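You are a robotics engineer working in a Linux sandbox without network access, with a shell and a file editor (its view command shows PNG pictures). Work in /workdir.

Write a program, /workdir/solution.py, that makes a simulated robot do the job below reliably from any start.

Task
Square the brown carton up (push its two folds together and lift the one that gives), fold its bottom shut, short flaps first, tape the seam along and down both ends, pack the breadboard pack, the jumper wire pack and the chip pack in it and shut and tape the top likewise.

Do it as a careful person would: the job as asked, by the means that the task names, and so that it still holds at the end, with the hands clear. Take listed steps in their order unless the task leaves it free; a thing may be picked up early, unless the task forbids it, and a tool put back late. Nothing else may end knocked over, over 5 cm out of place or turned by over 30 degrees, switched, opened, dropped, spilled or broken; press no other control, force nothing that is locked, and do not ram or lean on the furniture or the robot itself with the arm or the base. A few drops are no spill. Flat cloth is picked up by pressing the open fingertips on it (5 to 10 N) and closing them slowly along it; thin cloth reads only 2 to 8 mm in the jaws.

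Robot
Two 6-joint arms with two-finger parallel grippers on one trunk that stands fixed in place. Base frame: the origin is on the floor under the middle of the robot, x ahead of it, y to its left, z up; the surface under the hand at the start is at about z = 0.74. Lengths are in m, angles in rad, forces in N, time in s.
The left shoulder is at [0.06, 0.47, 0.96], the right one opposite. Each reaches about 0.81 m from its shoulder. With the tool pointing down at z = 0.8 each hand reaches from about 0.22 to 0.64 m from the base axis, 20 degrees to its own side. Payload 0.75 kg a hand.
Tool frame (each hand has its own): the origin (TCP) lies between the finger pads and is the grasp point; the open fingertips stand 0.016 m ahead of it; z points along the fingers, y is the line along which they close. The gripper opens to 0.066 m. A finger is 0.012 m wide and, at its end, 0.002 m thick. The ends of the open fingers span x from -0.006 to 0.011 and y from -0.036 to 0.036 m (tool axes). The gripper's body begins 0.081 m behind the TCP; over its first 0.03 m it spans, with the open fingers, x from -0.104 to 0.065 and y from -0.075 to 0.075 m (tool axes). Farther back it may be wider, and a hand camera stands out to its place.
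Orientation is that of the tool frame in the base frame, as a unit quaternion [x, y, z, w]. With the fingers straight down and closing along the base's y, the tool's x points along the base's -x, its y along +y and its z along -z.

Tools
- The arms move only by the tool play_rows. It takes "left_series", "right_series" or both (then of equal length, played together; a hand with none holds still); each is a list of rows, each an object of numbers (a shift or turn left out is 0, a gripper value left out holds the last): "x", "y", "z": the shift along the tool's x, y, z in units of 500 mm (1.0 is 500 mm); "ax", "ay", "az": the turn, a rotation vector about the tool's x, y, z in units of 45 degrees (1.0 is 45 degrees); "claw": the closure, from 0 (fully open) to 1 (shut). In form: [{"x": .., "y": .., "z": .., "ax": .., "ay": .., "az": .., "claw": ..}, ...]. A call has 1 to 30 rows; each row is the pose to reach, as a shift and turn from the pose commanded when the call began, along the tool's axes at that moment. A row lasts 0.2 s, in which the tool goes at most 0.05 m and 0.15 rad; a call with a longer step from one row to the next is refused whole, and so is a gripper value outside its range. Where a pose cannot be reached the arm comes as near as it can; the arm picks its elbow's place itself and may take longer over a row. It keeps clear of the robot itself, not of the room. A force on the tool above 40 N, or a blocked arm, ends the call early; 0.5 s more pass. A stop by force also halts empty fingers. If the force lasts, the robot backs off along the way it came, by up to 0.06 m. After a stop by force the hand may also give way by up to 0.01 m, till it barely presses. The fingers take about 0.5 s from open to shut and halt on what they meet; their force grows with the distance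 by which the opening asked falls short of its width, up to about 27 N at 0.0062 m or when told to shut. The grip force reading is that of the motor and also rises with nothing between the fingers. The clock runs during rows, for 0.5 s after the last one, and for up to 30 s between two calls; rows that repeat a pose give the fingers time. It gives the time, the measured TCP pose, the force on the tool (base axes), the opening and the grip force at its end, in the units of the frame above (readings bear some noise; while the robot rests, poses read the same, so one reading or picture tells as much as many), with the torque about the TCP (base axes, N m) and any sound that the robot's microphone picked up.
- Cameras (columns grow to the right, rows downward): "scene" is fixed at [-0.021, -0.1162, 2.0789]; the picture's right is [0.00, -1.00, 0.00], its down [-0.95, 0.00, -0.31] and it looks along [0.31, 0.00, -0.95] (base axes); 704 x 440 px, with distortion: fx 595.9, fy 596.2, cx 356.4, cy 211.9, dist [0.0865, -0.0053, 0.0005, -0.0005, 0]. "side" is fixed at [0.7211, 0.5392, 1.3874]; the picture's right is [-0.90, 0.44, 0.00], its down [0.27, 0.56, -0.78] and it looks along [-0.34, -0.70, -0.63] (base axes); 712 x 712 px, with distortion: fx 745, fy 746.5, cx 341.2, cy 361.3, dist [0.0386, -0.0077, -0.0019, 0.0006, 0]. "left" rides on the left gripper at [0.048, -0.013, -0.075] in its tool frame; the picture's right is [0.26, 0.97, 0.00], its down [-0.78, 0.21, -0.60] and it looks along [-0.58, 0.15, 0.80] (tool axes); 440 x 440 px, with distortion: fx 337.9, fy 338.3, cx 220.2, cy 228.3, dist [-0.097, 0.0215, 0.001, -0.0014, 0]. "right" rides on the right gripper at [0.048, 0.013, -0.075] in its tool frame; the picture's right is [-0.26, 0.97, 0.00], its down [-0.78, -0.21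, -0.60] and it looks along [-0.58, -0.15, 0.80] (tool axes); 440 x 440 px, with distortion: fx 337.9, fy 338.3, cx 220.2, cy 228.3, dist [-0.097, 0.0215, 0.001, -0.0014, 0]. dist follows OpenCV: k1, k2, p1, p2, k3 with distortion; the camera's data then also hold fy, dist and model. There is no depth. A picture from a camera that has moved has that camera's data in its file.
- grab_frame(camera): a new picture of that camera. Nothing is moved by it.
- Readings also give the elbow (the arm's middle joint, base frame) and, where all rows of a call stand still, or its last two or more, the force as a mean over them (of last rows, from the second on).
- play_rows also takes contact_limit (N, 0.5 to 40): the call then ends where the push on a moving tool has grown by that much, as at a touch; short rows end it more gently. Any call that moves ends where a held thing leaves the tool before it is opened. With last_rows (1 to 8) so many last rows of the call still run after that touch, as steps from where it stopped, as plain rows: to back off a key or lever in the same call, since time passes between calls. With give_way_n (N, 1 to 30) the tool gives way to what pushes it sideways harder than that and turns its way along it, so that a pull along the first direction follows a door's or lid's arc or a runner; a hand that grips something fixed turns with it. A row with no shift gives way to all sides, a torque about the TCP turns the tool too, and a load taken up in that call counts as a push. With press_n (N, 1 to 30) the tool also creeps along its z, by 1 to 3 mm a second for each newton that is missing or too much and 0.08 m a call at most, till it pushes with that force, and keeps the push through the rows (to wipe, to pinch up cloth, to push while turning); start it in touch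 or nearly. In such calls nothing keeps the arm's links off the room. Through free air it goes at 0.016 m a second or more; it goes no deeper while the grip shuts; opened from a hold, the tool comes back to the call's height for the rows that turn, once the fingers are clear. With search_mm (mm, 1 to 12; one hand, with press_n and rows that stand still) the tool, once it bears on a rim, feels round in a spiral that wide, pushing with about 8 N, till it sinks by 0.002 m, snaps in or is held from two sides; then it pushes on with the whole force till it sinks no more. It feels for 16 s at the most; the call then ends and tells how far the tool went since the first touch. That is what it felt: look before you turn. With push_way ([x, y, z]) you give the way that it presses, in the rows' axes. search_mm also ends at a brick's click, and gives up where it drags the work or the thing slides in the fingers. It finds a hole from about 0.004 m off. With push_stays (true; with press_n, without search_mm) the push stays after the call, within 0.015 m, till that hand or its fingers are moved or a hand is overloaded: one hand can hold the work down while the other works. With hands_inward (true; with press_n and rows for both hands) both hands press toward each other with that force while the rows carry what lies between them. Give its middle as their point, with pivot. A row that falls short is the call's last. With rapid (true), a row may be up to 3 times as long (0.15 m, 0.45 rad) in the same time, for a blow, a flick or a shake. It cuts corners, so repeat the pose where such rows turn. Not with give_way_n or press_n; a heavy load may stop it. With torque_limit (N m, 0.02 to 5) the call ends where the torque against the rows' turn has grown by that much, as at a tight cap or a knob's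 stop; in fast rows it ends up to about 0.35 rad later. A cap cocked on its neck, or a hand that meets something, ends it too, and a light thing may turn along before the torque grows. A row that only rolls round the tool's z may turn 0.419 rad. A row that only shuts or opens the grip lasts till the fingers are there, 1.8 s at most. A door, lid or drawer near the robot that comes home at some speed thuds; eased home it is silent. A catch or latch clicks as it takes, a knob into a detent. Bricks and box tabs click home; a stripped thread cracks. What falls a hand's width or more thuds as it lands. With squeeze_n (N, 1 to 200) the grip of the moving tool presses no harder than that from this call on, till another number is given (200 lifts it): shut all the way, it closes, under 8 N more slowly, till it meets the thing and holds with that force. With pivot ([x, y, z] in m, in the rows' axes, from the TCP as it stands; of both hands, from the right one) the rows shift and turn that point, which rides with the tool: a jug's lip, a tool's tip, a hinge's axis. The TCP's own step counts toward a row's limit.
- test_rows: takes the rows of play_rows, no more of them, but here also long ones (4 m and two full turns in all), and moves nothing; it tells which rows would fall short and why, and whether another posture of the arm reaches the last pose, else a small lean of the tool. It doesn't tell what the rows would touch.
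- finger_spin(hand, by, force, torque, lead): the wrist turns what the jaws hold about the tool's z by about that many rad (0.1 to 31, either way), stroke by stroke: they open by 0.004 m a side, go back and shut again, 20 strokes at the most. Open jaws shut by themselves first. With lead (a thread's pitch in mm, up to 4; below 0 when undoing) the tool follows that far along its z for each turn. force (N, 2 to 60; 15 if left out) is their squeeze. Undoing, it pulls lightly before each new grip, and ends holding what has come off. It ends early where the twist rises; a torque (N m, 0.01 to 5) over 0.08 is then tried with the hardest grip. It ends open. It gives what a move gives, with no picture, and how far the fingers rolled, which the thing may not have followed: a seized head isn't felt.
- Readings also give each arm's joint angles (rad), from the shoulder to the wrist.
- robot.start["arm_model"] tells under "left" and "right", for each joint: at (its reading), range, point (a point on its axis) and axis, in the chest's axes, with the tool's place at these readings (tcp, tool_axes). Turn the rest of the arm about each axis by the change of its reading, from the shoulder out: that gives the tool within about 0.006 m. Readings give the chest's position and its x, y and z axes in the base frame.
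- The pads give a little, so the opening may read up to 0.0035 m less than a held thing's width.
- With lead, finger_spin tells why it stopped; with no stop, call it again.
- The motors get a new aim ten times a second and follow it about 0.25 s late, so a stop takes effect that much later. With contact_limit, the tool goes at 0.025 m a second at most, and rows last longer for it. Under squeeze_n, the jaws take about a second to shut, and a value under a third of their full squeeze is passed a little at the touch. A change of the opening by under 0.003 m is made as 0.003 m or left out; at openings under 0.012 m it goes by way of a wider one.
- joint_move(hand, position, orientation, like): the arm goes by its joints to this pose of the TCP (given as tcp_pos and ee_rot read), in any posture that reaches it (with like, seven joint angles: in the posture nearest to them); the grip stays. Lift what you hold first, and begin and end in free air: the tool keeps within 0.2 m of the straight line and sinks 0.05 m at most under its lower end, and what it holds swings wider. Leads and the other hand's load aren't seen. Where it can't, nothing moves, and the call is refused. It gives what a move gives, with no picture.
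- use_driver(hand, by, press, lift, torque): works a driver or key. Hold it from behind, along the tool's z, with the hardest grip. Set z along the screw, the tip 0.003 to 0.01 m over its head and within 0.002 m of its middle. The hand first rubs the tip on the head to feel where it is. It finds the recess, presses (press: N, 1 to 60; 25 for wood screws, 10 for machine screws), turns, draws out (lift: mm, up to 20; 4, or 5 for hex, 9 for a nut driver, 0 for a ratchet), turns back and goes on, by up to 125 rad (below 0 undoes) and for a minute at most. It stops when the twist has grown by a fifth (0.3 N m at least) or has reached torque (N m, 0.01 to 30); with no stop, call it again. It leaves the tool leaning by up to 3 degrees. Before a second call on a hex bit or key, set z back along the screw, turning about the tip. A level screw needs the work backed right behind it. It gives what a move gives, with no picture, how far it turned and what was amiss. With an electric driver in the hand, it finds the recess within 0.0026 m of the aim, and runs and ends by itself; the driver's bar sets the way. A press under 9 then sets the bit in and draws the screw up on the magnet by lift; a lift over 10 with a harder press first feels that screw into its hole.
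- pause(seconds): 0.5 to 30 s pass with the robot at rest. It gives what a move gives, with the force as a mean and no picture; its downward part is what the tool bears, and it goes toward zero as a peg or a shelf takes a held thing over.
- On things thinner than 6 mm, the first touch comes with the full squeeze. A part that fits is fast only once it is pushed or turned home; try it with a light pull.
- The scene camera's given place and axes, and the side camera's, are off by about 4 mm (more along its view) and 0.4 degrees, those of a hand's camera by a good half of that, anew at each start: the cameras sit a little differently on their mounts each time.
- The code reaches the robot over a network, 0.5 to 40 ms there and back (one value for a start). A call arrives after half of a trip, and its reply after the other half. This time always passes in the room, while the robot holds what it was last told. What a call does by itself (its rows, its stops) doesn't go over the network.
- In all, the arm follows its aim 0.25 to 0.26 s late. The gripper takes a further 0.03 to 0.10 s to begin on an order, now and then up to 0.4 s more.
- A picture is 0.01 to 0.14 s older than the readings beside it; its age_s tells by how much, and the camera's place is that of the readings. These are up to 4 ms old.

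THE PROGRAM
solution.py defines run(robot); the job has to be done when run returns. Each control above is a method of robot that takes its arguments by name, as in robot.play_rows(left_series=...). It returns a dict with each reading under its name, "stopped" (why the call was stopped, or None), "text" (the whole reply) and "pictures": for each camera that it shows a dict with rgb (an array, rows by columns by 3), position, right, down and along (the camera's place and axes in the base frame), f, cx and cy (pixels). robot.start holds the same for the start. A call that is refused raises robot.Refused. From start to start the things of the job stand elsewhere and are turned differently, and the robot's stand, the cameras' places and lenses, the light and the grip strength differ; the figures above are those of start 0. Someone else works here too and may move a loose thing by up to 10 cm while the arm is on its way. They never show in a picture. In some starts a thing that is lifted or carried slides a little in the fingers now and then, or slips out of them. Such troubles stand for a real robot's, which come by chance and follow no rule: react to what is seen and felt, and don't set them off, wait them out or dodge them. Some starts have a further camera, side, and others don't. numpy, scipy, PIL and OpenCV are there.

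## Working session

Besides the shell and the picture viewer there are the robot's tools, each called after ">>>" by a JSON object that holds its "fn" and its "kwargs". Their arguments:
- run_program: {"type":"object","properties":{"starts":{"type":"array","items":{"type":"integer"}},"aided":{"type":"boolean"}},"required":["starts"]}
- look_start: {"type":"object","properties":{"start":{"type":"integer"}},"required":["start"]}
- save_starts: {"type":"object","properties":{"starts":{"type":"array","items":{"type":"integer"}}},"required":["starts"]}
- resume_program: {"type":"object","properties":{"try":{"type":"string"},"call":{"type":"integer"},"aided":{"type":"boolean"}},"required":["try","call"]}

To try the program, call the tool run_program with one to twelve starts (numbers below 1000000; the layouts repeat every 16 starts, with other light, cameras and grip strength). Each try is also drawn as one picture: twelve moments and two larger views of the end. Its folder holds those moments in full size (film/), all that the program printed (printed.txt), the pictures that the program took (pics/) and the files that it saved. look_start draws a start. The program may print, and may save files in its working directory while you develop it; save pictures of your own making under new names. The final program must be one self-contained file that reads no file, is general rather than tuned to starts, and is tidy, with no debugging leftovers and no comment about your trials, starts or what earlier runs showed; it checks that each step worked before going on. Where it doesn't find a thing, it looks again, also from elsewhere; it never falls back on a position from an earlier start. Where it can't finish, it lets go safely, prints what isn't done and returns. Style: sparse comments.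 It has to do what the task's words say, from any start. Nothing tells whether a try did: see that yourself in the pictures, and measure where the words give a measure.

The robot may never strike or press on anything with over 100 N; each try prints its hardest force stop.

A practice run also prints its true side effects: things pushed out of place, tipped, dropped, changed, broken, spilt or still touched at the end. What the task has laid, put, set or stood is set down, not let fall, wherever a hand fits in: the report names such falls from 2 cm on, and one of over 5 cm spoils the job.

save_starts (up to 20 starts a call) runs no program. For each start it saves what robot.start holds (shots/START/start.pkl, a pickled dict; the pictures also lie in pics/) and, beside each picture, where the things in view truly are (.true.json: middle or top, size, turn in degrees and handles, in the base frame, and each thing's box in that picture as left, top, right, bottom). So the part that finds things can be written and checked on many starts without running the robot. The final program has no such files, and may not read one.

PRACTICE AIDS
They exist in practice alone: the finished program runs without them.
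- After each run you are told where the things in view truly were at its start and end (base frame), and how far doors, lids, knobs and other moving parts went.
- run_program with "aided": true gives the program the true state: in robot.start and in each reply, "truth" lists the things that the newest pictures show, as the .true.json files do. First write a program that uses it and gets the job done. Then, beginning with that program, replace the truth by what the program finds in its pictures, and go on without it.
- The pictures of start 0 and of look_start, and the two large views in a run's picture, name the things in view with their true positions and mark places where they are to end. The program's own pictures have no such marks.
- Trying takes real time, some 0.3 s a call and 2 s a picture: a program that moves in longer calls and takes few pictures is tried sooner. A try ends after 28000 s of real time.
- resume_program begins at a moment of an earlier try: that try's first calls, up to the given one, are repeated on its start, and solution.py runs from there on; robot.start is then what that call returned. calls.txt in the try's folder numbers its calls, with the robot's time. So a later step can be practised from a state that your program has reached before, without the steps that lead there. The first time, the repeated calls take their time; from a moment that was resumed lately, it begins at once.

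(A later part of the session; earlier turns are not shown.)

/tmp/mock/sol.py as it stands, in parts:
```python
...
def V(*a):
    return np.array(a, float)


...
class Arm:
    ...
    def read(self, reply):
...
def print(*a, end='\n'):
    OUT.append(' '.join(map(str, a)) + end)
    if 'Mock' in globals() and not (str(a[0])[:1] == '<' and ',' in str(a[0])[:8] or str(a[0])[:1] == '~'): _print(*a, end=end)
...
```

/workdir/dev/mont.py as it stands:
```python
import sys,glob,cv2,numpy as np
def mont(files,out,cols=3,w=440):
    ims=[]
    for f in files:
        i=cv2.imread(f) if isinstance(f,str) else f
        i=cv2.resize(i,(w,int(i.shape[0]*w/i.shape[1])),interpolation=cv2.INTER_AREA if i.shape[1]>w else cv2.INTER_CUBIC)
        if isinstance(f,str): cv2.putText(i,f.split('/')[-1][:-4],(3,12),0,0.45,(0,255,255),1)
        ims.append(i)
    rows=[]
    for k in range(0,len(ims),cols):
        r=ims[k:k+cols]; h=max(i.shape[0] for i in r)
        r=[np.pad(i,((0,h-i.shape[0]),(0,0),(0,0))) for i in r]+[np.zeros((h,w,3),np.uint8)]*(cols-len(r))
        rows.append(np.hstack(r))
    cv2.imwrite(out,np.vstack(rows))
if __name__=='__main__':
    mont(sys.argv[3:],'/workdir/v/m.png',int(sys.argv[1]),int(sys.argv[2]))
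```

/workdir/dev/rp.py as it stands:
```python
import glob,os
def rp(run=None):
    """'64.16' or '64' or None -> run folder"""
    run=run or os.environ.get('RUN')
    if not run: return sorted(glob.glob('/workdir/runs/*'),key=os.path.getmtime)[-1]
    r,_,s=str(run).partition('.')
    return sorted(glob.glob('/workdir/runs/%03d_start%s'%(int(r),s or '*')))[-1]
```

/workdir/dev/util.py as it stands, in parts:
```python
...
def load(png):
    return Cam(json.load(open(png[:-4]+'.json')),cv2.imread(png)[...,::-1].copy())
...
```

```bash
cd /workdir; cat p/c_eye.py
```

```text
# Seeing: things are told by their tint (log red/green, log blue/green) and placed by their outline against the table

TINT = {"table": V(-0.24, -0.28), "bench": V(-0.04, 0.07), "card": V(0.27, -0.45), "roll": V(0.45, -0.9),
        "red": V(0.8, -0.25), "blue": V(-0.4, 0.35), "green": V(-0.7, -0.6)}
RANGE = {"table": ((-0.42, -0.45), (-0.1, -0.12)), "bench": ((-0.15, -0.04), (0.04, 0.19)),
         "card": ((0.17, -0.7), (0.42, -0.33)), "roll": ((0.33, -2), (0.75, -0.74)),
         "red": ((0.7, -0.6), (3, 0.2)), "blue": ((-2, 0.24), (-0.2, 2)), "green": ((-3, -2), (-0.55, -0.42))}
CUBE = np.array([[a, b, c] for a in (-0.5, 0.5) for b in (-0.5, 0.5) for c in (-0.5, 0.5)])
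CELL, BLEED = 0.002, 0.3
GRID = np.dstack(np.meshgrid(np.arange(0.12, 0.78, CELL), np.arange(-0.7, 0.7, CELL), indexing="ij"))


def grown(mask, n):
    return cv2.dilate(mask.astype(np.uint8), cv2.getStructuringElement(cv2.MORPH_ELLIPSE, (2 * n + 1, 2 * n + 1))) > 0


class View:
    def __init__(self, picture, cast=0.0):
        self.p = V(*picture["position"])
        self.R = Rot.from_matrix(np.column_stack([picture[k] for k in ("right", "down", "along")])).as_matrix()
        self.f = picture["f"]
        self.K = np.array([[self.f, 0, picture["cx"]], [0, picture.get("fy", self.f), picture["cy"]], [0, 0, 1]])
        self.dist = V(*picture.get("dist", [0] * 5))
        self.rgb = cv2.GaussianBlur(np.asarray(picture["rgb"], np.float32), (0, 0), 0.7) + 4
        self.tint = np.log(self.rgb[..., ::2] / self.rgb[..., 1:2]) - cast
        table = self.mask("table")
        more = np.median(self.tint[table], 0) - TINT["table"] if table.mean() > 0.08 else 0.0
        self.tint, self.cast = self.tint - more, cast + more

    def moved(self, R, shift):
        """The same picture, with the camera turned about its middle and shifted."""
        view = copy.copy(self)
        view.R, view.p = R @ self.R, self.p + shift
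        return view

    def mask(self, kind):
        low, high = RANGE[kind]
        mask = ndimage.binary_opening(((self.tint > low) & (self.tint < high)).all(-1), np.ones((2, 2)))
        if kind == "bench" and mask.any():
            # White labels have the bench's tint.
            return mask & ~grown(self.rgb[..., 1] > 1.7 * np.median(self.rgb[mask][:, 1]), 2)
        return mask

    def ideal(self, pixels):
        """Pixels as directions (x, y, 1) in the camera's axes."""
        if not len(pixels):
            return np.zeros((0, 2))
        return cv2.undistortPoints(np.asarray(pixels, float).reshape(-1, 1, 2), self.K, self.dist).reshape(-1, 2)

    def flat(self, points):
        local = (points - self.p) @ self.R
        return local[..., :2] / np.maximum(local[..., 2:], 0.02)

    def pixels(self, points):
        xy = self.flat(points)
        r2 = np.minimum((xy ** 2).sum(-1, keepdims=True), 1.5)
        return xy * (1 + self.dist[0] * r2 + self.dist[1] * r2 ** 2) * np.diag(self.K)[:2] + self.K[:2, 2]

    def at_height(self, xy, z):
        rays = np.c_[xy, np.ones(len(xy))] @ self.R.T
        return self.p + rays * ((z - self.p[2]) / np.minimum(rays[:, 2:], -0.01))

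    def plan(self, kind, z):
        """The mask of this kind on the grid, as if all lay at the height z."""
        pixels = self.pixels(np.dstack([GRID, np.full(GRID.shape[:2], z)])).astype(np.float32)
        return cv2.remap(self.mask(kind).astype(np.uint8), pixels, None, cv2.INTER_NEAREST) > 0

    def outline(self, kind, ground="table"):
        way = TINT[kind] - TINT[ground]
        level = (self.tint - TINT[ground]) @ way / (way @ way) - 0.5
        both = grown(self.mask(kind), 2) & grown(self.mask(ground), 2)
        found = []
        for dx, dy in ((1, 0), (0, 1)):
            ahead = np.roll(level, (-dy, -dx), (0, 1))
            y, x = np.nonzero((both & (level * ahead < 0))[:-1, :-1])
            part = level[y, x] / (level[y, x] - ahead[y, x])
            found.append(np.c_[x + dx * part, y + dy * part])
        return self.ideal(np.vstack(found))

    def gaps(self, outline, parts):
        """How far, in pixels, each point of an outline lies outside a model made of convex parts."""
        gaps = np.full(len(outline), 9.0)
        for corners in self.flat(parts):
            hull = corners[cv2.convexHull(corners.astype(np.float32), returnPoints=False)[:, 0]]
            sides = np.roll(hull, -1, 0) - hull
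            normals = sides[:, ::-1] * (1, -1) / (np.hypot(*sides.T)[:, None] + 1e-12)
            gaps = np.minimum(gaps, (normals @ outline.T - (normals * hull).sum(1)[:, None]).max(0))
        return gaps * self.f - BLEED

    def traced(self, corners, outline):
        """The share of a convex part's edge along which the outline runs."""
        hull = cv2.convexHull(self.flat(corners).astype(np.float32))[:, 0]
        sides = np.roll(hull, -1, 0) - hull
        edge = np.vstack([p + side * np.linspace(0, 1, 1 + min(int(np.hypot(*side) * self.f / 2), 300), False)[:, None]
                          for p, side in zip(hull, sides)])
        shown = (np.abs(edge * self.f) < self.K[:2, 2]).all(1).mean()
        near = max(2 / self.f, 0.002 / np.linalg.norm(corners.mean(0) - self.p))
        return (KDTree(outline).query(edge)[0] < near).mean() / max(shown, 0.7) if len(outline) else 0.0

    def fills(self, corners, kind):
        """Whether this kind covers much of a convex part, and ends with it."""
        inside = np.zeros(self.tint.shape[:2], np.uint8)
        cv2.fillConvexPoly(inside, cv2.convexHull(np.round(self.pixels(corners)).astype(np.int32)), 1)
        mask, n = self.mask(kind), max(2, round(inside.sum() ** 0.5 / 12))
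        rim = grown(inside, 3 * n) & ~grown(inside, n)
        return inside.any() and mask[inside > 0].mean() > 0.15 and mask[rim].mean() < 0.05


def blobs(mask, join=0):
    """The grid points of each patch in a mask, the largest first."""
    labels, n = ndimage.label(grown(mask, join))
    return sorted((GRID[(labels == k + 1) & mask] for k in range(n)), key=len, reverse=True)


def rectangle(points):
    """The middle, the sides and the long side's turn of the smallest rectangle round the points."""
    middle, sides, angle = cv2.minAreaRect(points.astype(np.float32))
    return V(*middle), V(max(sides), min(sides)), angle + 90 * (sides[0] < sides[1])


def wrapped(angle, period=180):
    return (angle + period / 2) % period - period / 2


def sightings(views, model, gate, ground="table"):
    """For each view and kind, the outline within `gate` metres of the model's."""
    found = []
    for k, view in enumerate(views):
        for kind, parts in model.items():
            outline = view.outline(kind, ground)
            near = np.abs(view.gaps(outline, parts)) < gate * view.f / np.linalg.norm(parts.mean((0, 1)) - view.p)
            found.append((k, kind, outline[near][::1 + near.sum() // 300]))
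    return found


def misfit(views, seen, model):
    return np.concatenate([views[k].gaps(outline, model[kind]) for k, kind, outline in seen])


def fitted(views, model, start, doubt, gate=0.02, ground="table"):
    """The values that make the model's outline fit the views, and how many points agree."""
    seen = sightings(views, model(*start), gate, ground)
    values = solve(lambda x: misfit(views, seen, model(*x)), V(*start), V(*doubt))
    return values, int((np.abs(misfit(views, seen, model(*values))) < 1.5).sum())


def block(middle, axes, size):
    return middle + CUBE * size @ axes.T


def solve(errors, start, doubt, scales=(12, 6, 3, 2, 1, 1, 1)):
    """A robust fit. errors(x) gives pixels; doubt is how far each value may be from its start."""
    x, ones = np.zeros(len(start)), np.eye(len(start))
    for scale in scales:
        e = errors(start + x * doubt)
        slopes = np.array([errors(start + (x + 0.002 * one) * doubt) - e for one in ones]) / 0.002
        step = np.zeros(len(x))
        for _ in range(4):
            weighed = slopes * 0.2 / (scale ** 2 + (e + step @ slopes) ** 2)
            step = -np.linalg.solve(weighed @ slopes.T + ones, weighed @ e + x)
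        x += step
    return start + x * doubt


# The things

LONG, SHORT, HIGH, FLAP, BOARD = 0.2, 0.14, 0.101, 0.07, 0.0037
SLOT = 0.004


def carton(middle, axes, shear=90, bottom=(0, 0, 0, 0), top=(0, 0, 0, 0)):
    """Its twelve panels. axes: from bottom to top, along the long walls, from the front wall to the back one.
    Flap angles go front, right, back, left."""
    slant = SHORT * V(0, -cos(shear), sin(shear)) / 2
    corners = [Y * LONG / 2 - slant, -Y * LONG / 2 - slant, -Y * LONG / 2 + slant, Y * LONG / 2 + slant]
    parts = []
    for k in range(4):
        side = corners[(k + 1) % 4] - corners[k]
        width, along = np.linalg.norm(side), unit(side)
        out = V(0, -along[2], along[1])
        centre = corners[k] + side / 2 + out * BOARD / 2
        parts.append(block(centre, np.array([X, along, out]).T, (HIGH, width, BOARD)))
        for end, angle in ((-X, bottom[k]), (X, top[k])):
            way, face = end * cos(angle) - out * sin(angle), out * cos(angle) + end * sin(angle)
            hinge = centre + end * (HIGH / 2 + 0.001 - BOARD * (k % 2))
            parts.append(block(hinge + way * FLAP / 2, np.array([way, along, face]).T, (FLAP, width - 2 * SLOT, BOARD)))
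    return middle + np.array(parts) @ axes.T


def lying(x, y, yaw, shear=2.2):
    """The carton on its front wall, whose middle is at x, y."""
    W = Rz(yaw)
    return {"card": carton(V(x, y, TABLE + BOARD) + W @ V(0, -cos(shear), sin(shear)) * SHORT / 2, W, shear)}


PACKS = {"breadboard pack": ("blue", V(0.092, 0.057, 0.02)), "jumper wire pack": ("red", V(0.086, 0.044, 0.026)),
         "chip pack": ("green", V(0.064, 0.042, 0.024))}


class Pack:
    """A pack as it lies: its middle, its turn, and its length, width and height."""

    def __init__(self, name, middle, yaw, size):
        self.name, self.middle, self.yaw, self.size = name, middle, yaw, size
        self.ground = middle[2] - size[2] / 2

    def depth(self, points):
        """How far the points are inside it."""
        return (self.size / 2 - np.abs((points - self.middle) @ Rz(self.yaw))).min(-1)


class Gun:
    """The lying tape gun: the middle c of its roll and the way its nose points. side is -1 if it lies the wrong way up."""

    def __init__(self, x, y, yaw, side=1):
        self.c, self.yaw, self.side, self.W = V(x, y, TABLE), yaw, side, Rz(yaw)

    def model(self):
        roll = [V(0.054 * cos(a), 0.054 * sin(a), z) for a in range(0, 360, 10) for z in (0.005, 0.054)]
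        handle = block(V(-0.1243, -0.0258 * self.side, 0.0295), np.eye(3), (0.128, 0.021, 0.028))
        return {kind: self.c + np.array([part]) @ self.W.T for kind, part in (("roll", roll), ("red", handle))}

    def refitted(self, views, doubt=0.01):
        pose, agree = fitted(views, lambda *pose: Gun(*pose, self.side).model(), (*self.c[:2], self.yaw), (doubt, doubt, 500 * doubt))
        return Gun(*pose, self.side), agree

    def grip(self, back=0.0843, pitch=-38, lean=0, spin=0):
        """The TCP's pose on the handle."""
        return self.c + self.W @ V(-back, -0.027 * self.side, 0.026), self.W @ Rx(lean) @ Ry(pitch) @ DOWN @ Rz(spin)

    def apart(self, other):
        return np.linalg.norm(other.c - self.c), wrapped(other.yaw - self.yaw, 360)

    def near(self, other):
        far, turned = self.apart(other)
        return far < 0.02 and abs(turned) < 10

    def toward(self, other, part):
        """On the way to the other pose, the shift comes before the turn."""
        yaw = self.yaw + self.apart(other)[1] * part ** 2
        start, end = (gun.c - gun.W[:, 0] * 0.037 for gun in (self, other))
        x, y, _ = start + (end - start) * part * (2 - part) + Rz(yaw)[:, 0] * 0.037
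        return Gun(x, y, yaw, self.side)
```

```bash
cd /workdir; cat > dev/guntr.py <<'E'
import sys; sys.path.insert(0,'/workdir/dev')
from util import *
exec(open('/workdir/dev/rp.py').read()); R=rp()
f=lambda v:','.join(f'{x:.0f}' for x in v)
for e in pickle.load(open(R+'/log.pkl','rb')):
    if e[0]!='move' or not int(sys.argv[1])<=e[3]<=int(sys.argv[2]): continue
    _,cmd,r,n,aim=e
    p=V(*r['right_tcp_pos']); Q=Rot.from_quat(r['right_ee_rot']).as_matrix()
    for t in r.get('truth',[]):
        if t['name']=='red tape gun':
            print(n, f(V(*t['centre'])*1e3), t['yaw'], t['tilt'], '| in tool c', f(Q.T@(V(*t['centre'])-p)*1e3), 'h', f(Q.T@(V(*t['handles'][0])-p)*1e3), 'w', round(r['right_width']*1e3,1), r['right_grip_force'], round(r['time_s']))
E
RUN=83.45 python3 dev/guntr.py 775 783; RUN=83.45 python3 dev/guntr.py 689 696;  RUN=83.45 python3 dev/guntr.py 623 630; RUN=83.45 python3 dev/guntr.py 304 312
```

```text
775 434,-546,769 12.0 0 | in tool c -36,20,29 h 36,6,-31 w 66.0 0.1 1184
776 434,-546,769 12.0 0 | in tool c -36,20,28 h 37,6,-31 w 66.0 0.1 1185
777 435,-547,769 13.0 0 | in tool c -36,19,29 h 37,3,-32 w 22.1 30.4 1187
778 430,-545,811 14.0 1 | in tool c -36,17,29 h 36,1,-31 w 21.8 29.8 1188
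779 402,-389,1010 26.0 36 | in tool c 3,22,63 h 28,-4,-25 w 22.4 29.7 1192
780 558,-346,975 80.0 113 | in tool c -2,19,61 h 27,-5,-26 w 22.4 29.7 1199
781 556,-336,854 84.0 107 | in tool c -0,16,61 h 28,-6,-26 w 22.4 29.8 1201
782 548,-324,846 84.0 108 | in tool c -0,17,62 h 28,-7,-26 w 22.4 30.0 1202
783 536,-304,847 86.0 107 | in tool c -0,16,61 h 28,-7,-27 w 22.4 30.2 1203
689 443,-541,769 15.0 0 | in tool c -40,19,29 h 32,-0,-30 w 65.5 0.2 1028
690 443,-541,769 15.0 0 | in tool c -39,20,29 h 33,2,-30 w 65.5 0.1 1029
691 444,-543,769 15.0 0 | in tool c -38,20,30 h 34,1,-30 w 21.8 29.8 1031
692 441,-540,812 16.0 1 | in tool c -39,18,30 h 33,-1,-29 w 21.8 29.7 1032
693 413,-387,1058 21.0 1 | in tool c -36,18,32 h 36,-1,-28 w 21.8 29.6 1037
694 504,-361,973 127.0 90 | in tool c -39,15,29 h 35,-2,-29 w 21.8 29.8 1043
695 499,-350,850 125.0 89 | in tool c -38,14,29 h 36,-4,-29 w 21.8 29.6 1045
696 488,-339,841 126.0 90 | in tool c -38,14,29 h 36,-3,-29 w 21.8 30.3 1046
623 428,-541,769 16.0 0 | in tool c -38,22,29 h 34,3,-30 w 66.0 0.1 897
624 428,-541,769 16.0 0 | in tool c -39,19,29 h 33,2,-31 w 66.0 0.1 898
625 428,-541,769 16.0 0 | in tool c -38,19,29 h 33,1,-31 w 21.8 29.8 900
626 427,-540,812 16.0 1 | in tool c -39,18,30 h 34,1,-31 w 21.8 30.1 901
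627 413,-390,1059 20.0 2 | in tool c -36,19,31 h 36,-1,-29 w 21.8 29.5 905
628 511,-376,971 123.0 92 | in tool c -37,15,35 h 33,-2,-25 w 21.6 30.1 912
629 507,-364,849 122.0 90 | in tool c -36,13,35 h 34,-3,-25 w 21.6 30.2 914
630 495,-353,841 123.0 91 | in tool c -37,13,35 h 34,-3,-26 w 21.6 29.8 915
304 424,-537,769 16.0 0 | in tool c -38,22,29 h 33,3,-30 w 66.0 0.1 421
305 424,-537,769 15.0 0 | in tool c -39,21,28 h 33,4,-31 w 66.0 0.0 422
306 424,-537,769 15.0 0 | in tool c -39,17,29 h 34,-0,-30 w 66.0 0.0 423
307 424,-537,769 15.0 0 | in tool c -37,19,30 h 35,2,-30 w 66.0 0.1 423
308 424,-537,769 15.0 0 | in tool c -39,20,29 h 34,3,-31 w 66.0 0.0 424
309 424,-538,769 16.0 0 | in tool c -39,19,29 h 33,1,-30 w 21.8 30.4 426
310 422,-538,813 16.0 1 | in tool c -39,18,29 h 33,0,-30 w 21.8 29.7 428
311 414,-389,1053 20.0 4 | in tool c -32,19,36 h 37,-1,-28 w 21.6 29.5 432
312 513,-375,1038 124.0 92 | in tool c -35,17,33 h 36,-1,-27 w 21.6 29.9 438
```

```bash
cd /workdir; for s in 46 36; do echo "--- $s"; sed -n '/== close /,$p' runs/083_start$s/dev.txt | grep "@" | grep "^[~a-z]*<[-0-9]" | sed -n 1,24p | cut -c1-110 | sed -n '1p;7,24p'; done
```

```text
--- 46
<-141,-47,-52@269> ro 4,-135,-34 sl 0,0,-1 e 3,4,11 P -0,-0,3 w18 | -0,-1,-1 35
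<-116,24,-28@275> ro -4,-116,22 sl -1,-0,1 e 1,0,1 P -1,1,6 w18 | -0,-1,-1 35
<-96,22,19@277> ro -4,-98,15 sl -0,0,0 e -1,-2,-5 P -3,-1,3 w18 | -0,-1,-1 35
~<-96,12,18@278> ro -5,-93,11 sl -2,-0,-0 e -0,1,1 P 1,0,-8 w18 | 1,-0,-1 35
~<-45,12,14@279> ro -3,-45,11 sl -1,0,-0 e 1,-1,1 P 2,3,-3 w18 | 1,-0,-1 35
~~<30,12,12@284> ro -4,35,12 sl -0,-1,-0 e 2,4,1 P 1,2,-4 w18 | -1,7,-1 34
~~<96,12,14@285> ro -6,99,12 sl -1,-1,0 e 1,3,1 P 1,3,-5 w18 | -1,7,-1 34
<112,16,50@286> ro -8,107,12 sl -0,-0,-1 e -4,-8,-2 P 1,4,5 w18 | -2,8,-1 34
<120,-4,82@287> ro -6,120,2 sl -1,-0,-0 e -2,-1,9 P 2,3,2 w18 | -2,8,-1 34
<120,-8,82@288> ro -9,121,3 sl -0,-1,0 e -2,-0,12 P -0,-4,-2 w18 | -2,8,-1 34
<118,-10,82@289> ro -6,119,4 sl -0,-0,0 e -1,-0,15 P 2,-3,-2 w18 | -2,7,-1 34
<116,-10,82@290> ro -9,116,4 sl -1,-1,0 e -3,-1,15 P -4,-15,-3 w18 | -1,4,-1 35
<114,-10,82@291> ro -7,116,5 sl 0,-0,0 e -2,1,15 P -3,-17,-2 w18 | -1,4,-1 35
<112,-10,82@292> ro -10,116,2 sl -0,-1,-0 e -3,3,15 P 1,-4,-1 w18 | -1,4,-1 35
<110,-10,82@293> ro -10,115,5 sl -0,-1,1 e -4,5,15 P -2,-15,-1 w18 | -1,4,-1 35
<108,-10,82@294> ro -9,115,3 sl 0,-1,-0 e -3,6,15 P -2,-17,-2 w18 | -1,4,-1 36
<106,-10,82@295> ro -10,115,3 sl -1,-1,-0 e -3,7,15 P 1,-8,-1 w18 | -1,4,-1 36
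<105,-20,82@296> ro -11,114,3 sl -0,-1,0 e -3,7,24 P -1,-13,-6 w18 | 0,2,-1 36
<105,-32,82@297> ro -12,114,2 sl -1,-2,2 e -3,9,29 P -1,-15,-6 w21 | 0,2,-1 36
--- 36
<-141,-47,-52@276> ro -2,-136,-35 sl -0,-1,-0 e 3,6,13 P 0,0,3 w17 | 1,-3,-1 37
<-116,24,-28@282> ro -6,-117,17 sl -1,-1,1 e -1,2,-3 P -3,1,4 w20 | 1,-3,-1 37
<-96,22,19@284> ro -6,-101,14 sl -1,-1,0 e -1,-2,-5 P -3,-1,3 w17 | 1,-3,-1 37
<-96,12,18@285> ro -7,-96,11 sl -1,-2,-0 e 2,2,1 P 3,-0,-4 w17 | 1,-3,-1 37
~<-45,12,14@286> ro -8,-53,12 sl -1,-2,0 e 1,-6,1 P 2,3,-5 w17 | 1,-3,-1 37
~~<30,12,12@291> ro -9,28,12 sl -1,-2,0 e -0,1,1 P 1,2,-5 w17 | 1,5,-1 36
~~<96,12,14@292> ro -7,94,12 sl -1,-2,0 e -0,1,1 P 1,3,-6 w17 | 1,5,-1 36
<112,16,50@293> ro -8,104,12 sl -0,-2,-0 e -2,-7,-3 P 3,3,5 w17 | 1,5,-1 36
<120,-4,82@294> ro -7,117,4 sl -0,-2,0 e -3,-0,8 P 3,2,1 w17 | 1,5,-1 36
<120,-8,82@295> ro -6,118,3 sl -0,-2,0 e -2,0,11 P 1,-3,-2 w17 | 1,5,-1 36
<118,-10,82@296> ro -9,117,3 sl -1,-2,-0 e -1,0,15 P 2,-4,-2 w17 | 1,5,-1 36
<116,-10,82@297> ro -9,113,5 sl -0,-2,0 e -2,-1,15 P -2,-14,-2 w17 | 1,2,-1 37
<114,-10,82@298> ro -7,114,3 sl -0,-2,-0 e -2,1,14 P -2,-13,-2 w17 | 1,2,-1 37
<112,-10,82@299> ro -7,114,3 sl -1,-2,-0 e -2,3,15 P 2,-6,-2 w17 | 1,2,-1 37
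<110,-10,82@300> ro -9,112,4 sl -0,-2,0 e -3,3,14 P -1,-9,-0 w17 | 1,-1,-1 37
<108,-10,82@301> ro -8,110,4 sl -0,-2,0 e -3,4,14 P -2,-13,-0 w17 | 1,-2,-1 37
<106,-10,82@302> ro -9,109,4 sl -1,-3,0 e -2,5,15 P 2,-7,-2 w17 | 1,-1,-1 38
<105,-20,82@303> ro -10,105,4 sl -0,-3,1 e -2,2,23 P -1,-10,-5 w20 | 0,-6,-1 38
<105,-32,82@304> ro -11,105,4 sl -1,-4,2 e -2,3,26 P 2,-3,-4 w20 | 1,-7,-1 38
```

```bash
cd /workdir; cat p/m_job.py
```

```text
# Squaring the carton up and turning it

ENDS = LONG / 2 + BOARD
FLAT_AT = V(0.34, -0.045, TABLE)
TURN_AT, LOAD_AT = V(0.37, -0.08), V(0.34, 0.01, 0)
FOLD_AT, NEAR_AT = V(0.355, -0.1, 35), V(0.38, -0.11, 30)
RIM = {"bottom": 0.912, "top": 0.8425}
FOLDS = ((0, 0, 0, 0), (0, 70, 0, 70), (90, 90, 90, 90), (35, 80, 35, 80), (35, 75, 0, 75), (0, 0, 0, 70), (0, 70, 0, 0))


class Tube:
    """The carton lying on its front wall, whose middle is c."""
    end, flaps = "side", ()

    def __init__(self, x, y, yaw, shear=2.2):
        self.c, self.yaw, self.shear, self.W = V(x, y, TABLE), yaw, shear, Rz(yaw)

    def model(self):
        return lying(*self.c[:2], self.yaw, self.shear)


class Box:
    """The standing carton: the middle c of its upper rim, u along the seam and v across it.
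    Flap angles go far, right, near, left."""

    def __init__(self, end, x, y, yaw, shear=90, *flaps):
        self.end, self.c, self.yaw, self.shear, self.flaps = end, V(x, y, RIM[end]), yaw, shear, flaps or (0,) * 4
        self.W = Rz(yaw)
        self.v, self.u = self.W[:, 0], self.W[:, 1]

    def at(self, u, v, z):
        return self.c + self.W @ V(v, u, z)

    def holds(self, points, room=0.0):
        """Which points lie within its walls and under its rim."""
        v, u, z = ((points - self.c) @ self.W).T
        return (np.abs(v) < SHORT / 2 + room) & (np.abs(u) < LONG / 2 + room) & (z < room)

    def toward(self, other, part):
        x, y, _ = self.c + (other.c - self.c) * part
        return Box(self.end, x, y, self.yaw + (other.yaw - self.yaw) * part)

    def model(self):
        lower = (90 * (self.end == "top"),) * 4
        return {"card": carton(self.c - UP * HIGH / 2, self.W @ Ry(-90), self.shear, lower, self.flaps)}

    def tape_in(self, views):
        """Which pieces of the strip show: eight along the seam, then three down each end."""

        def shows(view, spot, out):
            pixels = view.pixels(spot + np.outer((0, -0.045, 0.045), self.v))
            middle, *beside = ndimage.map_coordinates(view.tint[..., 1], pixels.T[::-1], order=1)
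            return unit(view.p - spot) @ out > 0.3 and middle < min(-0.75, min(beside) - 0.2)

        pieces = [(self.at(u, 0, 0.002), UP) for u in np.linspace(-0.09, 0.09, 8)]
        pieces += [(self.at(side * ENDS, 0, z), side * self.u) for side in (-1, 1) for z in (-0.011, -0.028, -0.046)]
        return np.array([any(shows(view, *piece) for view in views) for piece in pieces])


class Turning(Packing):
    def examine(self, middle, yaw, ends, hands=HANDS):
        """The carton as it is. ends: which of its side, bottom and top may be up."""
        W = Rz(yaw)
        views = self.around(V(*middle, 0.88), W[:, 1], hands)
        seen = sightings(views, {"card": block(V(*middle, 0.84), W, 0.2)[None]}, 0.1)
        errors = lambda carton: misfit(views, seen, carton.model())
        fits = []
        for x, y in V(*middle) + np.outer((0, -0.025, 0.02), (1, 0)):
            guesses = [(partial(Box, end), V(x, y, yaw, 88, *flaps), V(0.02, 0.02, 8, 5, 12, 12, 12, 12))
                       for end in ends if end != "side" for flaps in FOLDS]
            guesses += [(Tube, V(*V(x, y) + W[:2, 1] * cos(shear) * SHORT / 2, yaw, shear), V(0.02, 0.02, 8, 15))
                        for shear in (2, 30, 60, 84) if "side" in ends]
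            fits += [kind(*solve(lambda x: errors(kind(*x)), start, doubt, (25, 12, 6, 3, 2, 1, 1))) for kind, start, doubt in guesses]
            if max((np.abs(errors(fit)) < 3).mean() for fit in fits) > 0.85:
                break
        if "top" in ends and "bottom" in ends:
            # Shut and upside down, it has the same outline as upright and open; the tape tells them apart.
            fits = [fit for fit in fits if fit.end == "bottom" and fit.tape_in(views).mean() > 0.5] or [fit for fit in fits if fit.end == "top"]
        card, other = ([(k, "card", view.ideal(np.argwhere((view.mask("card") | view.mask("roll")) == wanted)[::97, ::-1]))
                        for k, view in enumerate(views)] for wanted in (True, False))

        def cost(fit):
            """Where the views don't tell, the flaps count as folded."""
            left_out, taken_in = misfit(views, card, fit.model()) > 3, misfit(views, other, fit.model()) < -3
            return np.minimum(np.abs(errors(fit)), 6).sum() + 6 * left_out.sum() + 3 * taken_in.sum() - 0.3 * sum(fit.flaps)

        carton = min(fits, key=cost); DBG(fits, cost, errors)
        if (np.abs(errors(carton)) < 3).sum() < 50 + 0.55 * len(errors(carton)):
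            raise Trouble("the carton does not stand as it should")
        if carton.end != "side":
            carton.tape = carton.tape_in(views)
        return carton

    def find_carton(self, ends):
        return self.examine(*self.search("carton", self.spot_card), ends)

    def place_flat(self):
        """Draw the flat carton to where both hands can work on it."""
        for _ in range(5):
            flat = Tube(*self.search("flat carton", self.spot_flat))
            if np.abs(flat.c - FLAT_AT).max() < 0.012 and abs(flat.yaw) < 3:
                return flat
            grips = {"left": V(0, 0.06, 0.0085), "right": V(0, -0.16, 0.012)}
            far = {h: np.linalg.norm(flat.c + flat.W @ grip - SHOULDER[h]) for h, grip in grips.items()}
            if max(far.values()) > 0.725:
                grips = {min(far, key=far.get): V(0, -0.07, 0.012)}
            self.drag({h: (flat.c + flat.W @ grip, FLAT_AT + grip) for h, grip in grips.items()})
        raise Trouble("the flat carton does not slide")

    def pinch_folds(self, flat):
        L, R, O, W = self.left, self.right, flat.c, flat.W
        ey = W[:, 1]
        L.use(V(0, -0.002, 0.012))
        R.use(V(0, -0.033, 0.012))
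        self.swing({"left": (O + 0.118 * ey + 0.07 * UP, W @ leaning("left", 34), 1),
                    "right": (O - 0.258 * ey + 0.07 * UP, W @ leaning("right", 33), 0)})
        self.unmoved(flat)
        self.steer({h: (a.at - 0.053 * UP,) for h, a in self.arm.items()})
        self.steer({h: () for h in HANDS})
        floor = self.feel(HANDS)
        if any(place is None for place in floor.values()):
            raise Trouble("the fingertips did not find the table")
        self.floor = {h: floor[h][2] for h in HANDS}
        for h, rise in (("left", 0.0025), ("right", 0.008)):
            a = self.arm[h]
            a.at = V(*a.at[:2], floor[h][2] + rise)
        self.go({h: () for h in HANDS})
        for _ in range(2):
            self.steer({h: () for h in HANDS})
        for _ in range(5):
            self.steer({"left": (L.at - ey * 0.0038,), "right": (R.at + ey * 0.0034,)})
        for _ in range(15):
            if R.push @ ey > 7:
                break
            force = ey * max(R.push @ ey + 2.5, 1)
            self.steer({"left": (), "right": (R.at + ey * 0.001,)}, {"right": force}, {"left": -force})

    def pop(self, W):
        """Push the folds together and lift the right one till the carton gives."""
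        L, R = self.left, self.right
        ey = W[:, 1]
        span, force = np.linalg.norm(R.pos - L.pos), 12.5
        L.at = V(*L.pos[:2], L.at[2])
        for _ in range(25):
            way = unit(L.at - R.pos)
            high = R.at[2] > self.floor["right"] + 0.069
            force += high
            rise = 0.007 * np.cross(W[:, 0], way) * (R.push @ way > 9 and not high)
            self.steer({"left": (), "right": (R.at + rise,)}, {"right": way * force}, {"left": -ey * max(R.push @ ey, 0)})
            if span - np.linalg.norm(R.pos - L.pos) > 0.008 or force > 19:
                break
        R.relax()

    def square(self):
        flat = self.place_flat()
        L, R, W = self.left, self.right, flat.W
        ey = W[:, 1]
        self.pinch_folds(flat)
        hinge = V(*R.pos[:2], self.floor["right"] + 0.005) + ey * SHORT
        arc = lambda angle: hinge + SHORT * (UP * sin(angle) - ey * cos(angle))
        self.pop(W)
        for angle in (40, 50, 60, 70, 80, 88, 94):
            self.steer({"left": (), "right": (arc(angle), W @ leaning("right", min(33, 60 - 0.55 * angle)))},
                       brace={"right": unit(L.at - arc(angle)) * 5, "left": -ey * 4}, step=0.008)
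        down = {"right": -UP * 12}
        R.rebase()
        self.steer({"right": (None, W @ leaning("right", -1))}, down, step=0.008, by_force=False)
        R.use(V(0, 0.033, 0.014))
        self.steer({"right": (None, W @ leaning("right", -9))}, down, step=0.008, by_force=False)
        L.relax()
        self.go({"left": (L.at + ey * 0.02 + UP * 0.01,)}, 0.01)
        self.go({"left": [(L.at + ey * 0.05 + UP * 0.05,), (L.at + ey * 0.12 + UP * 0.2,)]})
        top = R.at
        hinge = hinge + top - arc(94)
        for angle in (104, 114, 124, 133):
            self.steer({"right": (arc(angle),)}, {"right": -UP * min(12, 40 - angle / 4)}, step=0.008, by_force=False)
        R.relax()
        self.go({"right": [(arc(angle) + UP * (133 - angle) / 2500,) for angle in range(123, 82, -10)]}, 0.012)
        self.go({"right": (R.at + UP * 0.08,)})
        self.rest()

    def clasp_pose(self, h, W, roll, tilt):
        inward = -SIDE[h] * Y
        z = inward * cos(tilt) - UP * sin(tilt)
        return W @ Ry(roll) @ frame(z, np.cross(z, -(UP * cos(tilt) + inward * sin(tilt))))

    def clasp(self, carton, c, roll, tilt):
        """Take the carton between the fingertips of both hands, by its end walls."""
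        W, u = carton.W, carton.W[:, 1]
        for a in self.arm.values():
            a.use(V(0, 0, 0.014))
        self.swing({h: (c + SIDE[h] * u * (ENDS + 0.06) + UP * 0.12, self.clasp_pose(h, W, roll, tilt), 0.25) for h in HANDS})
        self.unmoved(carton)
        self.steer({h: (c + SIDE[h] * u * (ENDS + 0.03),) for h in HANDS}, step=0.03)
        self.steer({h: (c + SIDE[h] * u * (ENDS + 0.012),) for h in HANDS})
        self.steer({h: (c + SIDE[h] * u * ENDS,) for h in HANDS}, step=0.006)
        for force in (3, 5, 7):
            self.carry([(c, W, roll, tilt)], 0.006, force)

    def carry(self, way, step=0.02, force=7.0):
        """way: the poses of the point between the hands. The hands are aimed at the walls where they are."""
        L, R = self.left, self.right
        u, onward = unit(L.at - R.at), way[-1][1][:, 1]
        wide = (L.pos - R.pos) @ u / 2 - ENDS
        if wide < -0.006:
            raise Trouble("the carton is not between the hands")
        shift = np.clip((L.lead + R.lead + 0.7 * (L.at - L.pos + R.at - R.pos)) @ u / 2, -0.015, 0.015)
        for h, a in self.arm.items():
            a.lead, a.yields = a.lead - u * (a.lead @ u), False
            a.at, keep = a.at + u * ((a.pos - a.at) @ u), a.at
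            a.trim()
            a.at, a.press = keep, -SIDE[h] * onward * force
            a.lead = rv(np.cross(u, onward)) @ (a.lead + u * (shift + SIDE[h] * wide))
        self.go({h: [(c + SIDE[h] * W[:, 1] * ENDS, self.clasp_pose(h, W, roll, tilt)) for c, W, roll, tilt in way] for h in HANDS}, step)

    def unclasp(self):
        u = unit(self.left.at - self.right.at)
        for a in self.arm.values():
            a.relax()
        self.go({h: (a.at + SIDE[h] * u * 0.012,) for h, a in self.arm.items()}, 0.004)
        self.go({h: [(a.at + SIDE[h] * u * 0.025,), (a.at + SIDE[h] * u * 0.03 + UP * 0.12, rv(np.cross(UP, u) * -0.4 * SIDE[h]) @ a.R)] for h, a in self.arm.items()})
        self.rest()

    def stand(self, tube):
        """Take up the lying tube and stand it on its top flaps."""
        W, level, aside = tube.W, np.eye(3), 0.028
        grip = tube.c + W @ V(-aside, -(SHORT / 2 + aside) / tan(tube.shear), BOARD + SHORT / 2 + aside)
        high, down = V(*TURN_AT, 0.935), V(*TURN_AT, RIM["bottom"] - HIGH / 2 + aside)
        self.clasp(tube, grip, 90, 0)
        self.carry([(grip + UP * 0.03, W, 90, 0)])
        self.carry([(high, level, 90, 0)])
        for roll in range(105, 181, 15):
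            self.carry([(high, level, roll, (90 - roll) / 7.5)], 0.012)
        self.carry([(down + UP * 0.01, level, 180, -12)], 0.01)
        self.carry([(down - UP * 0.002, level, 180, -12)], 0.005)
        self.unclasp()

    def slide(self, box, goal):
        """Shift and turn the standing carton on the table."""
        self.clasp(box, box.at(0, 0, -0.035), 0, 58)
        for step in (box.toward(goal, part) for part in (0.25, 0.5, 0.75, 1)):
            self.carry([(step.at(0, 0, -0.034), step.W, 0, 58)], 0.012)
        self.unclasp()

    def flip(self, box):
        """Turn the carton over onto its taped bottom."""
        level, below = np.eye(3), 0.034
        grip, high = box.at(0, 0, -below), V(*TURN_AT, 0.915)
        down = V(*TURN_AT, RIM["top"] - HIGH + below)
        self.clasp(box, grip, 195, -15)
        self.carry([(grip + UP * 0.02, box.W, 195, -15)])
        self.carry([(high, level, 195, -15)])
        for roll in range(180, 14, -15):
            self.carry([(high, level, roll, (105 - roll) / 6)], 0.012)
        self.carry([(V(*TURN_AT, 0.84), level, 15, 20)], 0.012)
        self.carry([(down + UP * 0.01, level, 15, 30)], 0.01)
        self.carry([(down - UP * 0.002, level, 15, 32)], 0.005)
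        self.unclasp()
```

```bash
cd /workdir; RUN=83.46 python3 dev/lg.py lc 278 286 | cut -c1-120;  RUN=83.45 python3 dev/lg.py lc 705 711 | cut -c1-120; RUN=83.45 python3 dev/lg.py lc 722 727 | cut -c1-120; cat p/n_flaps.py
```

```text
278 |l 282,-119,916 e -7,5,-1 r -0,-0,-2 P -4,10,-19 w66 |289,-171,861 y-55 t90 bbf=90 btf=8 fbf=90 ftf=-6 lbf=90 lw=87 
279 |l 282,-118,916 e -7,5,-1 r -0,-0,-2 P -0,6,-22 w66 |289,-171,861 y-55 t90 bbf=90 btf=8 fbf=90 ftf=-6 lbf=90 lw=87 r
280 |l 248,-68,939 e -7,3,-2 r 0,-0,-2 P -2,3,0 w66 |283,-165,861 y-56 t90 bbf=90 btf=5 fbf=90 ftf=-3 lbf=90 lw=87 rbf=9
281 |l 360,-63,953 e -1,0,6 r -3,-2,-1 P 4,-3,1 w0 |282,-165,861 y-56 t90 bbf=90 btf=5 fbf=90 ftf=-3 lbf=90 lw=87 rbf=90
282 |l 361,-64,931 e -0,-1,8 r -3,-2,-1 P 0,-0,-2 w0 |282,-165,861 y-56 t90 bbf=90 btf=5 fbf=90 ftf=-3 lbf=90 lw=87 rbf=
283 |l 361,-64,920 e -1,-0,3 r -3,-1,-1 P 2,-3,-20 w0 |282,-165,861 y-56 t90 bbf=90 btf=5 fbf=90 ftf=-2 lbf=90 lw=87 rbf
284 |l 360,-64,920 e -1,-0,3 r -3,-1,-1 P 1,-4,-20 w0 |282,-165,861 y-56 t90 bbf=90 btf=4 fbf=90 ftf=-2 lbf=90 lw=87 rbf
285 |l 360,-64,920 e -1,-0,3 r -3,-1,-1 P 1,-3,-21 w0 |282,-165,861 y-56 t90 bbf=90 btf=4 fbf=90 lbf=90 lw=87 rbf=90 
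286 |l 360,-64,920 e -1,-1,3 r -3,-1,-1 P 0,-1,-22 w0 |281,-165,861 y-56 t90 bbf=90 btf=4 fbf=90 lbf=90 lw=87 rbf=90 
705 |l 337,-53,838 e -8,2,-9 r 1,-1,-3 P 0,-5,-23 w0 |388,-81,792 y-54 t90 bbf=90 btf=90 fbf=90 ftf=90 lbf=90 ltf=90 lw=
706 |l 302,-2,861 e -6,4,-12 r 1,-2,-3 P -4,3,0 w0 |388,-80,792 y-54 t90 bbf=90 btf=90 fbf=90 ftf=90 lbf=90 ltf=90 lw=88
707 |l 339,-52,869 e -6,3,-8 r 1,-2,-3 P 2,-2,-1 w0 |388,-80,792 y-54 t90 bbf=90 btf=90 fbf=90 ftf=90 lbf=90 ltf=90 lw=8
708 |l 339,-54,848 e -6,1,-5 r 1,-2,-3 P -1,-0,-1 w0 |388,-80,792 y-54 t90 bbf=90 btf=90 fbf=90 ftf=90 lbf=90 ltf=90 lw=
709 |l 338,-52,839 e -7,3,-9 r 2,-1,-3 P -0,-2,-21 w0 |388,-80,792 y-54 t90 bbf=90 btf=90 fbf=90 ftf=90 lbf=90 ltf=90 lw
710 |l 338,-52,838 e -7,3,-9 r 2,-1,-3 P 1,-4,-22 w0 |388,-80,792 y-54 t90 bbf=90 btf=90 fbf=90 ftf=90 lbf=90 ltf=90 lw=
711 |l 338,-52,838 e -7,3,-9 r 2,-1,-3 P -0,-4,-24 w0 |388,-80,792 y-54 t90 bbf=90 btf=90 fbf=90 ftf=90 lbf=90 ltf=90 lw
722 |l 338,-52,839 e -7,3,-9 r 1,-1,-3 P 0,-2,-23 w0 |388,-81,792 y-54 t90 bbf=90 btf=90 fbf=90 ftf=90 lbf=90 ltf=90 lw=
723 |l 338,-52,839 e -7,3,-9 r 1,-1,-3 P 0,-4,-22 w0 |388,-81,792 y-54 t90 bbf=90 btf=90 fbf=90 ftf=90 lbf=90 ltf=90 lw=
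724 |l 343,63,885 e -4,2,-9 r 1,-2,-3 P -4,2,1 w0 |384,-69,792 y-53 t90 bbf=90 btf=90 fbf=90 ftf=90 lbf=90 ltf=90 lw=88 
725 |l 243,275,1060 e 3,5,-0 r 1,-2,-2 P -2,2,-2 w66 |384,-69,792 y-53 t90 bbf=90 btf=90 fbf=90 ftf=90 lbf=90 ltf=90 lw=
726 |l 243,276,1059 e 3,6,-1 r 1,-2,-2 P -1,2,-0 w66 |384,-69,792 y-53 t90 bbf=90 btf=90 ftf=90 ltf=90 lw=88 rtf=90 
727 |l 242,276,1059 e 2,7,-1 r 1,-2,-2 P -1,1,0 w66 |384,-69,792 y-53 t90 bbf=90 btf=90 ftf=90 ltf=90 lw=88 rtf=90 


# Folding the flaps

class Folding(Turning):
    def fold_short(self, box):
        """Crease both short flaps far in, so that they stay down."""
        at = lambda h, r, angle: box.at(SIDE[h] * (LONG / 2 - r * sin(angle)), 0, r * cos(angle) - 0.005)
        for a in self.arm.values():
            a.use(V(0, 0, 0.012))
        self.swing({h: (at(h, 0.06, -35) + UP * 0.08, box.W @ leaning(h, 25), 1) for h in HANDS})
        self.unmoved(box)
        self.steer({h: (at(h, 0.06, -25),) for h in HANDS})
        self.steer({h: (at(h, 0.055, -10),) for h in HANDS})
        for angle in range(10, 141, 20):
            k = np.clip((angle - 50) / 70, 0, 1)
            self.steer({h: (at(h, 0.052 - 0.017 * k, angle - 4), box.W @ leaning(h, 25 - 5 * k)) for h in HANDS}, step=0.01)
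        self.go({h: (a.at + UP * 0.12 + SIDE[h] * box.u * 0.02, box.W @ leaning(h, 25)) for h, a in self.arm.items()})
        self.rest()

    @staticmethod
    def flap_grip(h, box, angle, back=0.0, out=0.0):
        """The right hand's pose at the right end of the far long flap, or the left's at the left end of the near one."""
        u, v = -SIDE[h] * box.u, -SIDE[h] * box.v
        along, normal = UP * cos(angle) - v * sin(angle), v * cos(angle) + UP * sin(angle)
        tilt = 75 if h == "left" else 60
        R = frame(u * sin(tilt) - along * cos(tilt), -SIDE[h] * normal)
        return box.c + v * (SHORT + BOARD) / 2 - u * 0.077 + along * 0.051 + normal * out - R[:, 2] * back, R

    def pinch_flap(self, h, box, angle):
        self.arm[h].use(np.zeros(3))
        self.swing({h: (*self.flap_grip(h, box, angle, 0.07), 0)}, bend=-SIDE[h])
        if h == "right":
            self.unmoved(box)
        self.steer({h: self.flap_grip(h, box, angle)})
        self.steer({h: (None, None, 1)}, hold=4)
        if not 0.001 < self.arm[h].width < 0.006:
            raise Trouble("the flap is not in the fingers")

    def draw(self, found, box, angle):
        """The right hand takes the far long flap and draws the carton to `box`."""
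        self.pinch_flap("right", found, angle)
        way = [found.toward(box, part) for part in (0.25, 0.5, 0.75, 1)]
        self.go({"right": [(p + UP * 0.002, R) for p, R in (self.flap_grip("right", step, angle) for step in way)]}, 0.01)
        self.steer({"right": self.flap_grip("right", box, angle)})

    def pass_short(self, box):
        """The left hand keeps the short flaps down till the far long flap has come over them."""
        L, u, W = self.left, box.u, box.W
        L.use(V(0, -0.0345, 0.015))
        self.swing({"left": (box.at(0.073, 0, 0.13), W @ leaning("left", 32), 0)})
        self.steer({"left": [(box.at(0.003, 0, 0.076),), (box.at(-0.047, 0.015, 0.061),)], "right": ()})
        self.steer({"left": [(box.at(-0.047, 0.015, -0.003), W @ leaning("left", 25)), (box.at(-0.047, -0.004, -0.005),)]}, step=0.008)
        for angle in (20, 40):
            self.steer({"right": self.flap_grip("right", box, angle)}, step=0.012)
        self.go({"left": [(L.at + UP * 0.06 + u * 0.01, W @ leaning("left", 32)), (L.at + UP * 0.13 + u * 0.1,)]}, 0.015)

    def crease_near(self, box):
        """With the far flap in the right hand, the left creases the near one so that it stays leaning in."""
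        self.steer({"right": self.flap_grip("right", box, 70)}, step=0.01)
        self.steer({"right": ()})
        self.pinch_flap("left", box, 0)
        for angle in (25, 50, 72):
            self.steer({"left": self.flap_grip("left", box, angle)}, step=0.012)
        self.go({"left": self.flap_grip("left", box, 42)}, 0.02)
        self.go({"left": (None, None, 0.5)}, hold=3)
        self.go({"left": self.flap_grip("left", box, 42, 0.08)}, 0.02)

    def fold_long(self, found, goal):
        """The right hand folds the far long flap and the left the near one.
        The carton is drawn to `goal`, where the left hand goes on holding both."""
        L, box, begun = self.left, Box(found.end, *FOLD_AT), found.flaps[0] > 20
        self.draw(found, box, 38 * begun)
        if not begun:
            self.pass_short(box)
        self.steer({"right": [self.flap_grip("right", box, angle) for angle in (54, 70)]}, step=0.012)
        if found.flaps[2] < 22:
            self.crease_near(Box(box.end, *NEAR_AT))
        box = goal
        self.steer({"right": self.flap_grip("right", box, 70)}, step=0.01)
        self.steer({"right": ()})
        near = lambda angle: box.at(0.04, 0.037 * sin(angle) - SHORT / 2 - BOARD * cos(angle), 0.001 + 0.037 * cos(angle) + BOARD * sin(angle))
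        L.use(V(0.011, -0.0335, 0.016))
        self.swing({"left": (near(34) + UP * 0.06, box.W @ leaning("left", 42) @ Rz(90), 0)})
        self.steer({"left": (near(34) + UP * 0.01,)})
        for angle in (50, 72):
            self.steer({"left": (near(angle),)}, brace={"left": -UP * (angle - 40) / 3}, step=0.008)
        self.go({"right": (*self.flap_grip("right", box, 70, 0, 0.004), 0.7)}, hold=3)
        self.go({"right": self.flap_grip("right", box, 70, 0.08, 0.006)}, 0.015)
        self.hold_down(near(90))
        self.rest(["right"])

    def hold_down(self, *pose):
        self.steer({"left": pose}, {"left": -UP * 16}, step=0.008, by_force=False)
        self.settle(["left"], 0.003, {"left": -UP * 22})
```

```bash
cd /workdir; cat dev/x8.py; cat dev/x5.py; cat mk; ls runs | grep -E "^04[5-9]"; ls runs/048*/pics runs/047*/pics | head -40
```

```text
def strip(J):
    b=J.carton; J.start_strip(b); J.end_strip(b); J.find_carton([b.end])
def run(robot): devrun(robot,[('strip',strip)])
UNTIL='close2'
def run(robot): devrun(robot,STAGES[:[n for n,f in STAGES].index(UNTIL)+1])
#!/usr/bin/env python3
# mk EXPERIMENT.py [RUN MARK [AS]]: build a dev solution.py, optionally resuming at a mark of a run
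import sys,glob,pickle,base64,zlib
a=sys.argv[1:]; res=None
if len(a)>1:
    exec(open('/workdir/dev/rp.py').read()); R=rp(a[1]); n,st=pickle.load(open(R+'/marks.pkl','rb'))[a[2]]
    res=(a[-1],n,base64.b64encode(zlib.compress(st)).decode()); print('resume',R.split('/')[-1],n)
s=''.join(open(f).read() for f in sorted(glob.glob('/workdir/p/*.py')))+f'RESUME={res!r}\n'+open(a[0]).read()
open('/workdir/solution.py','w').write(s)
045_start6
046_start6
047_start6
048_start6
049_start6
runs/047_start6/pics:
176_side.json
176_side.png
198_left.json
198_left.png
199_side.json
199_side.png
200_scene.json
200_scene.png

runs/048_start6/pics:
201_scene.json
201_scene.png
202_right.json
202_right.png
208_side.json
208_side.png
213_right.json
213_right.png
```

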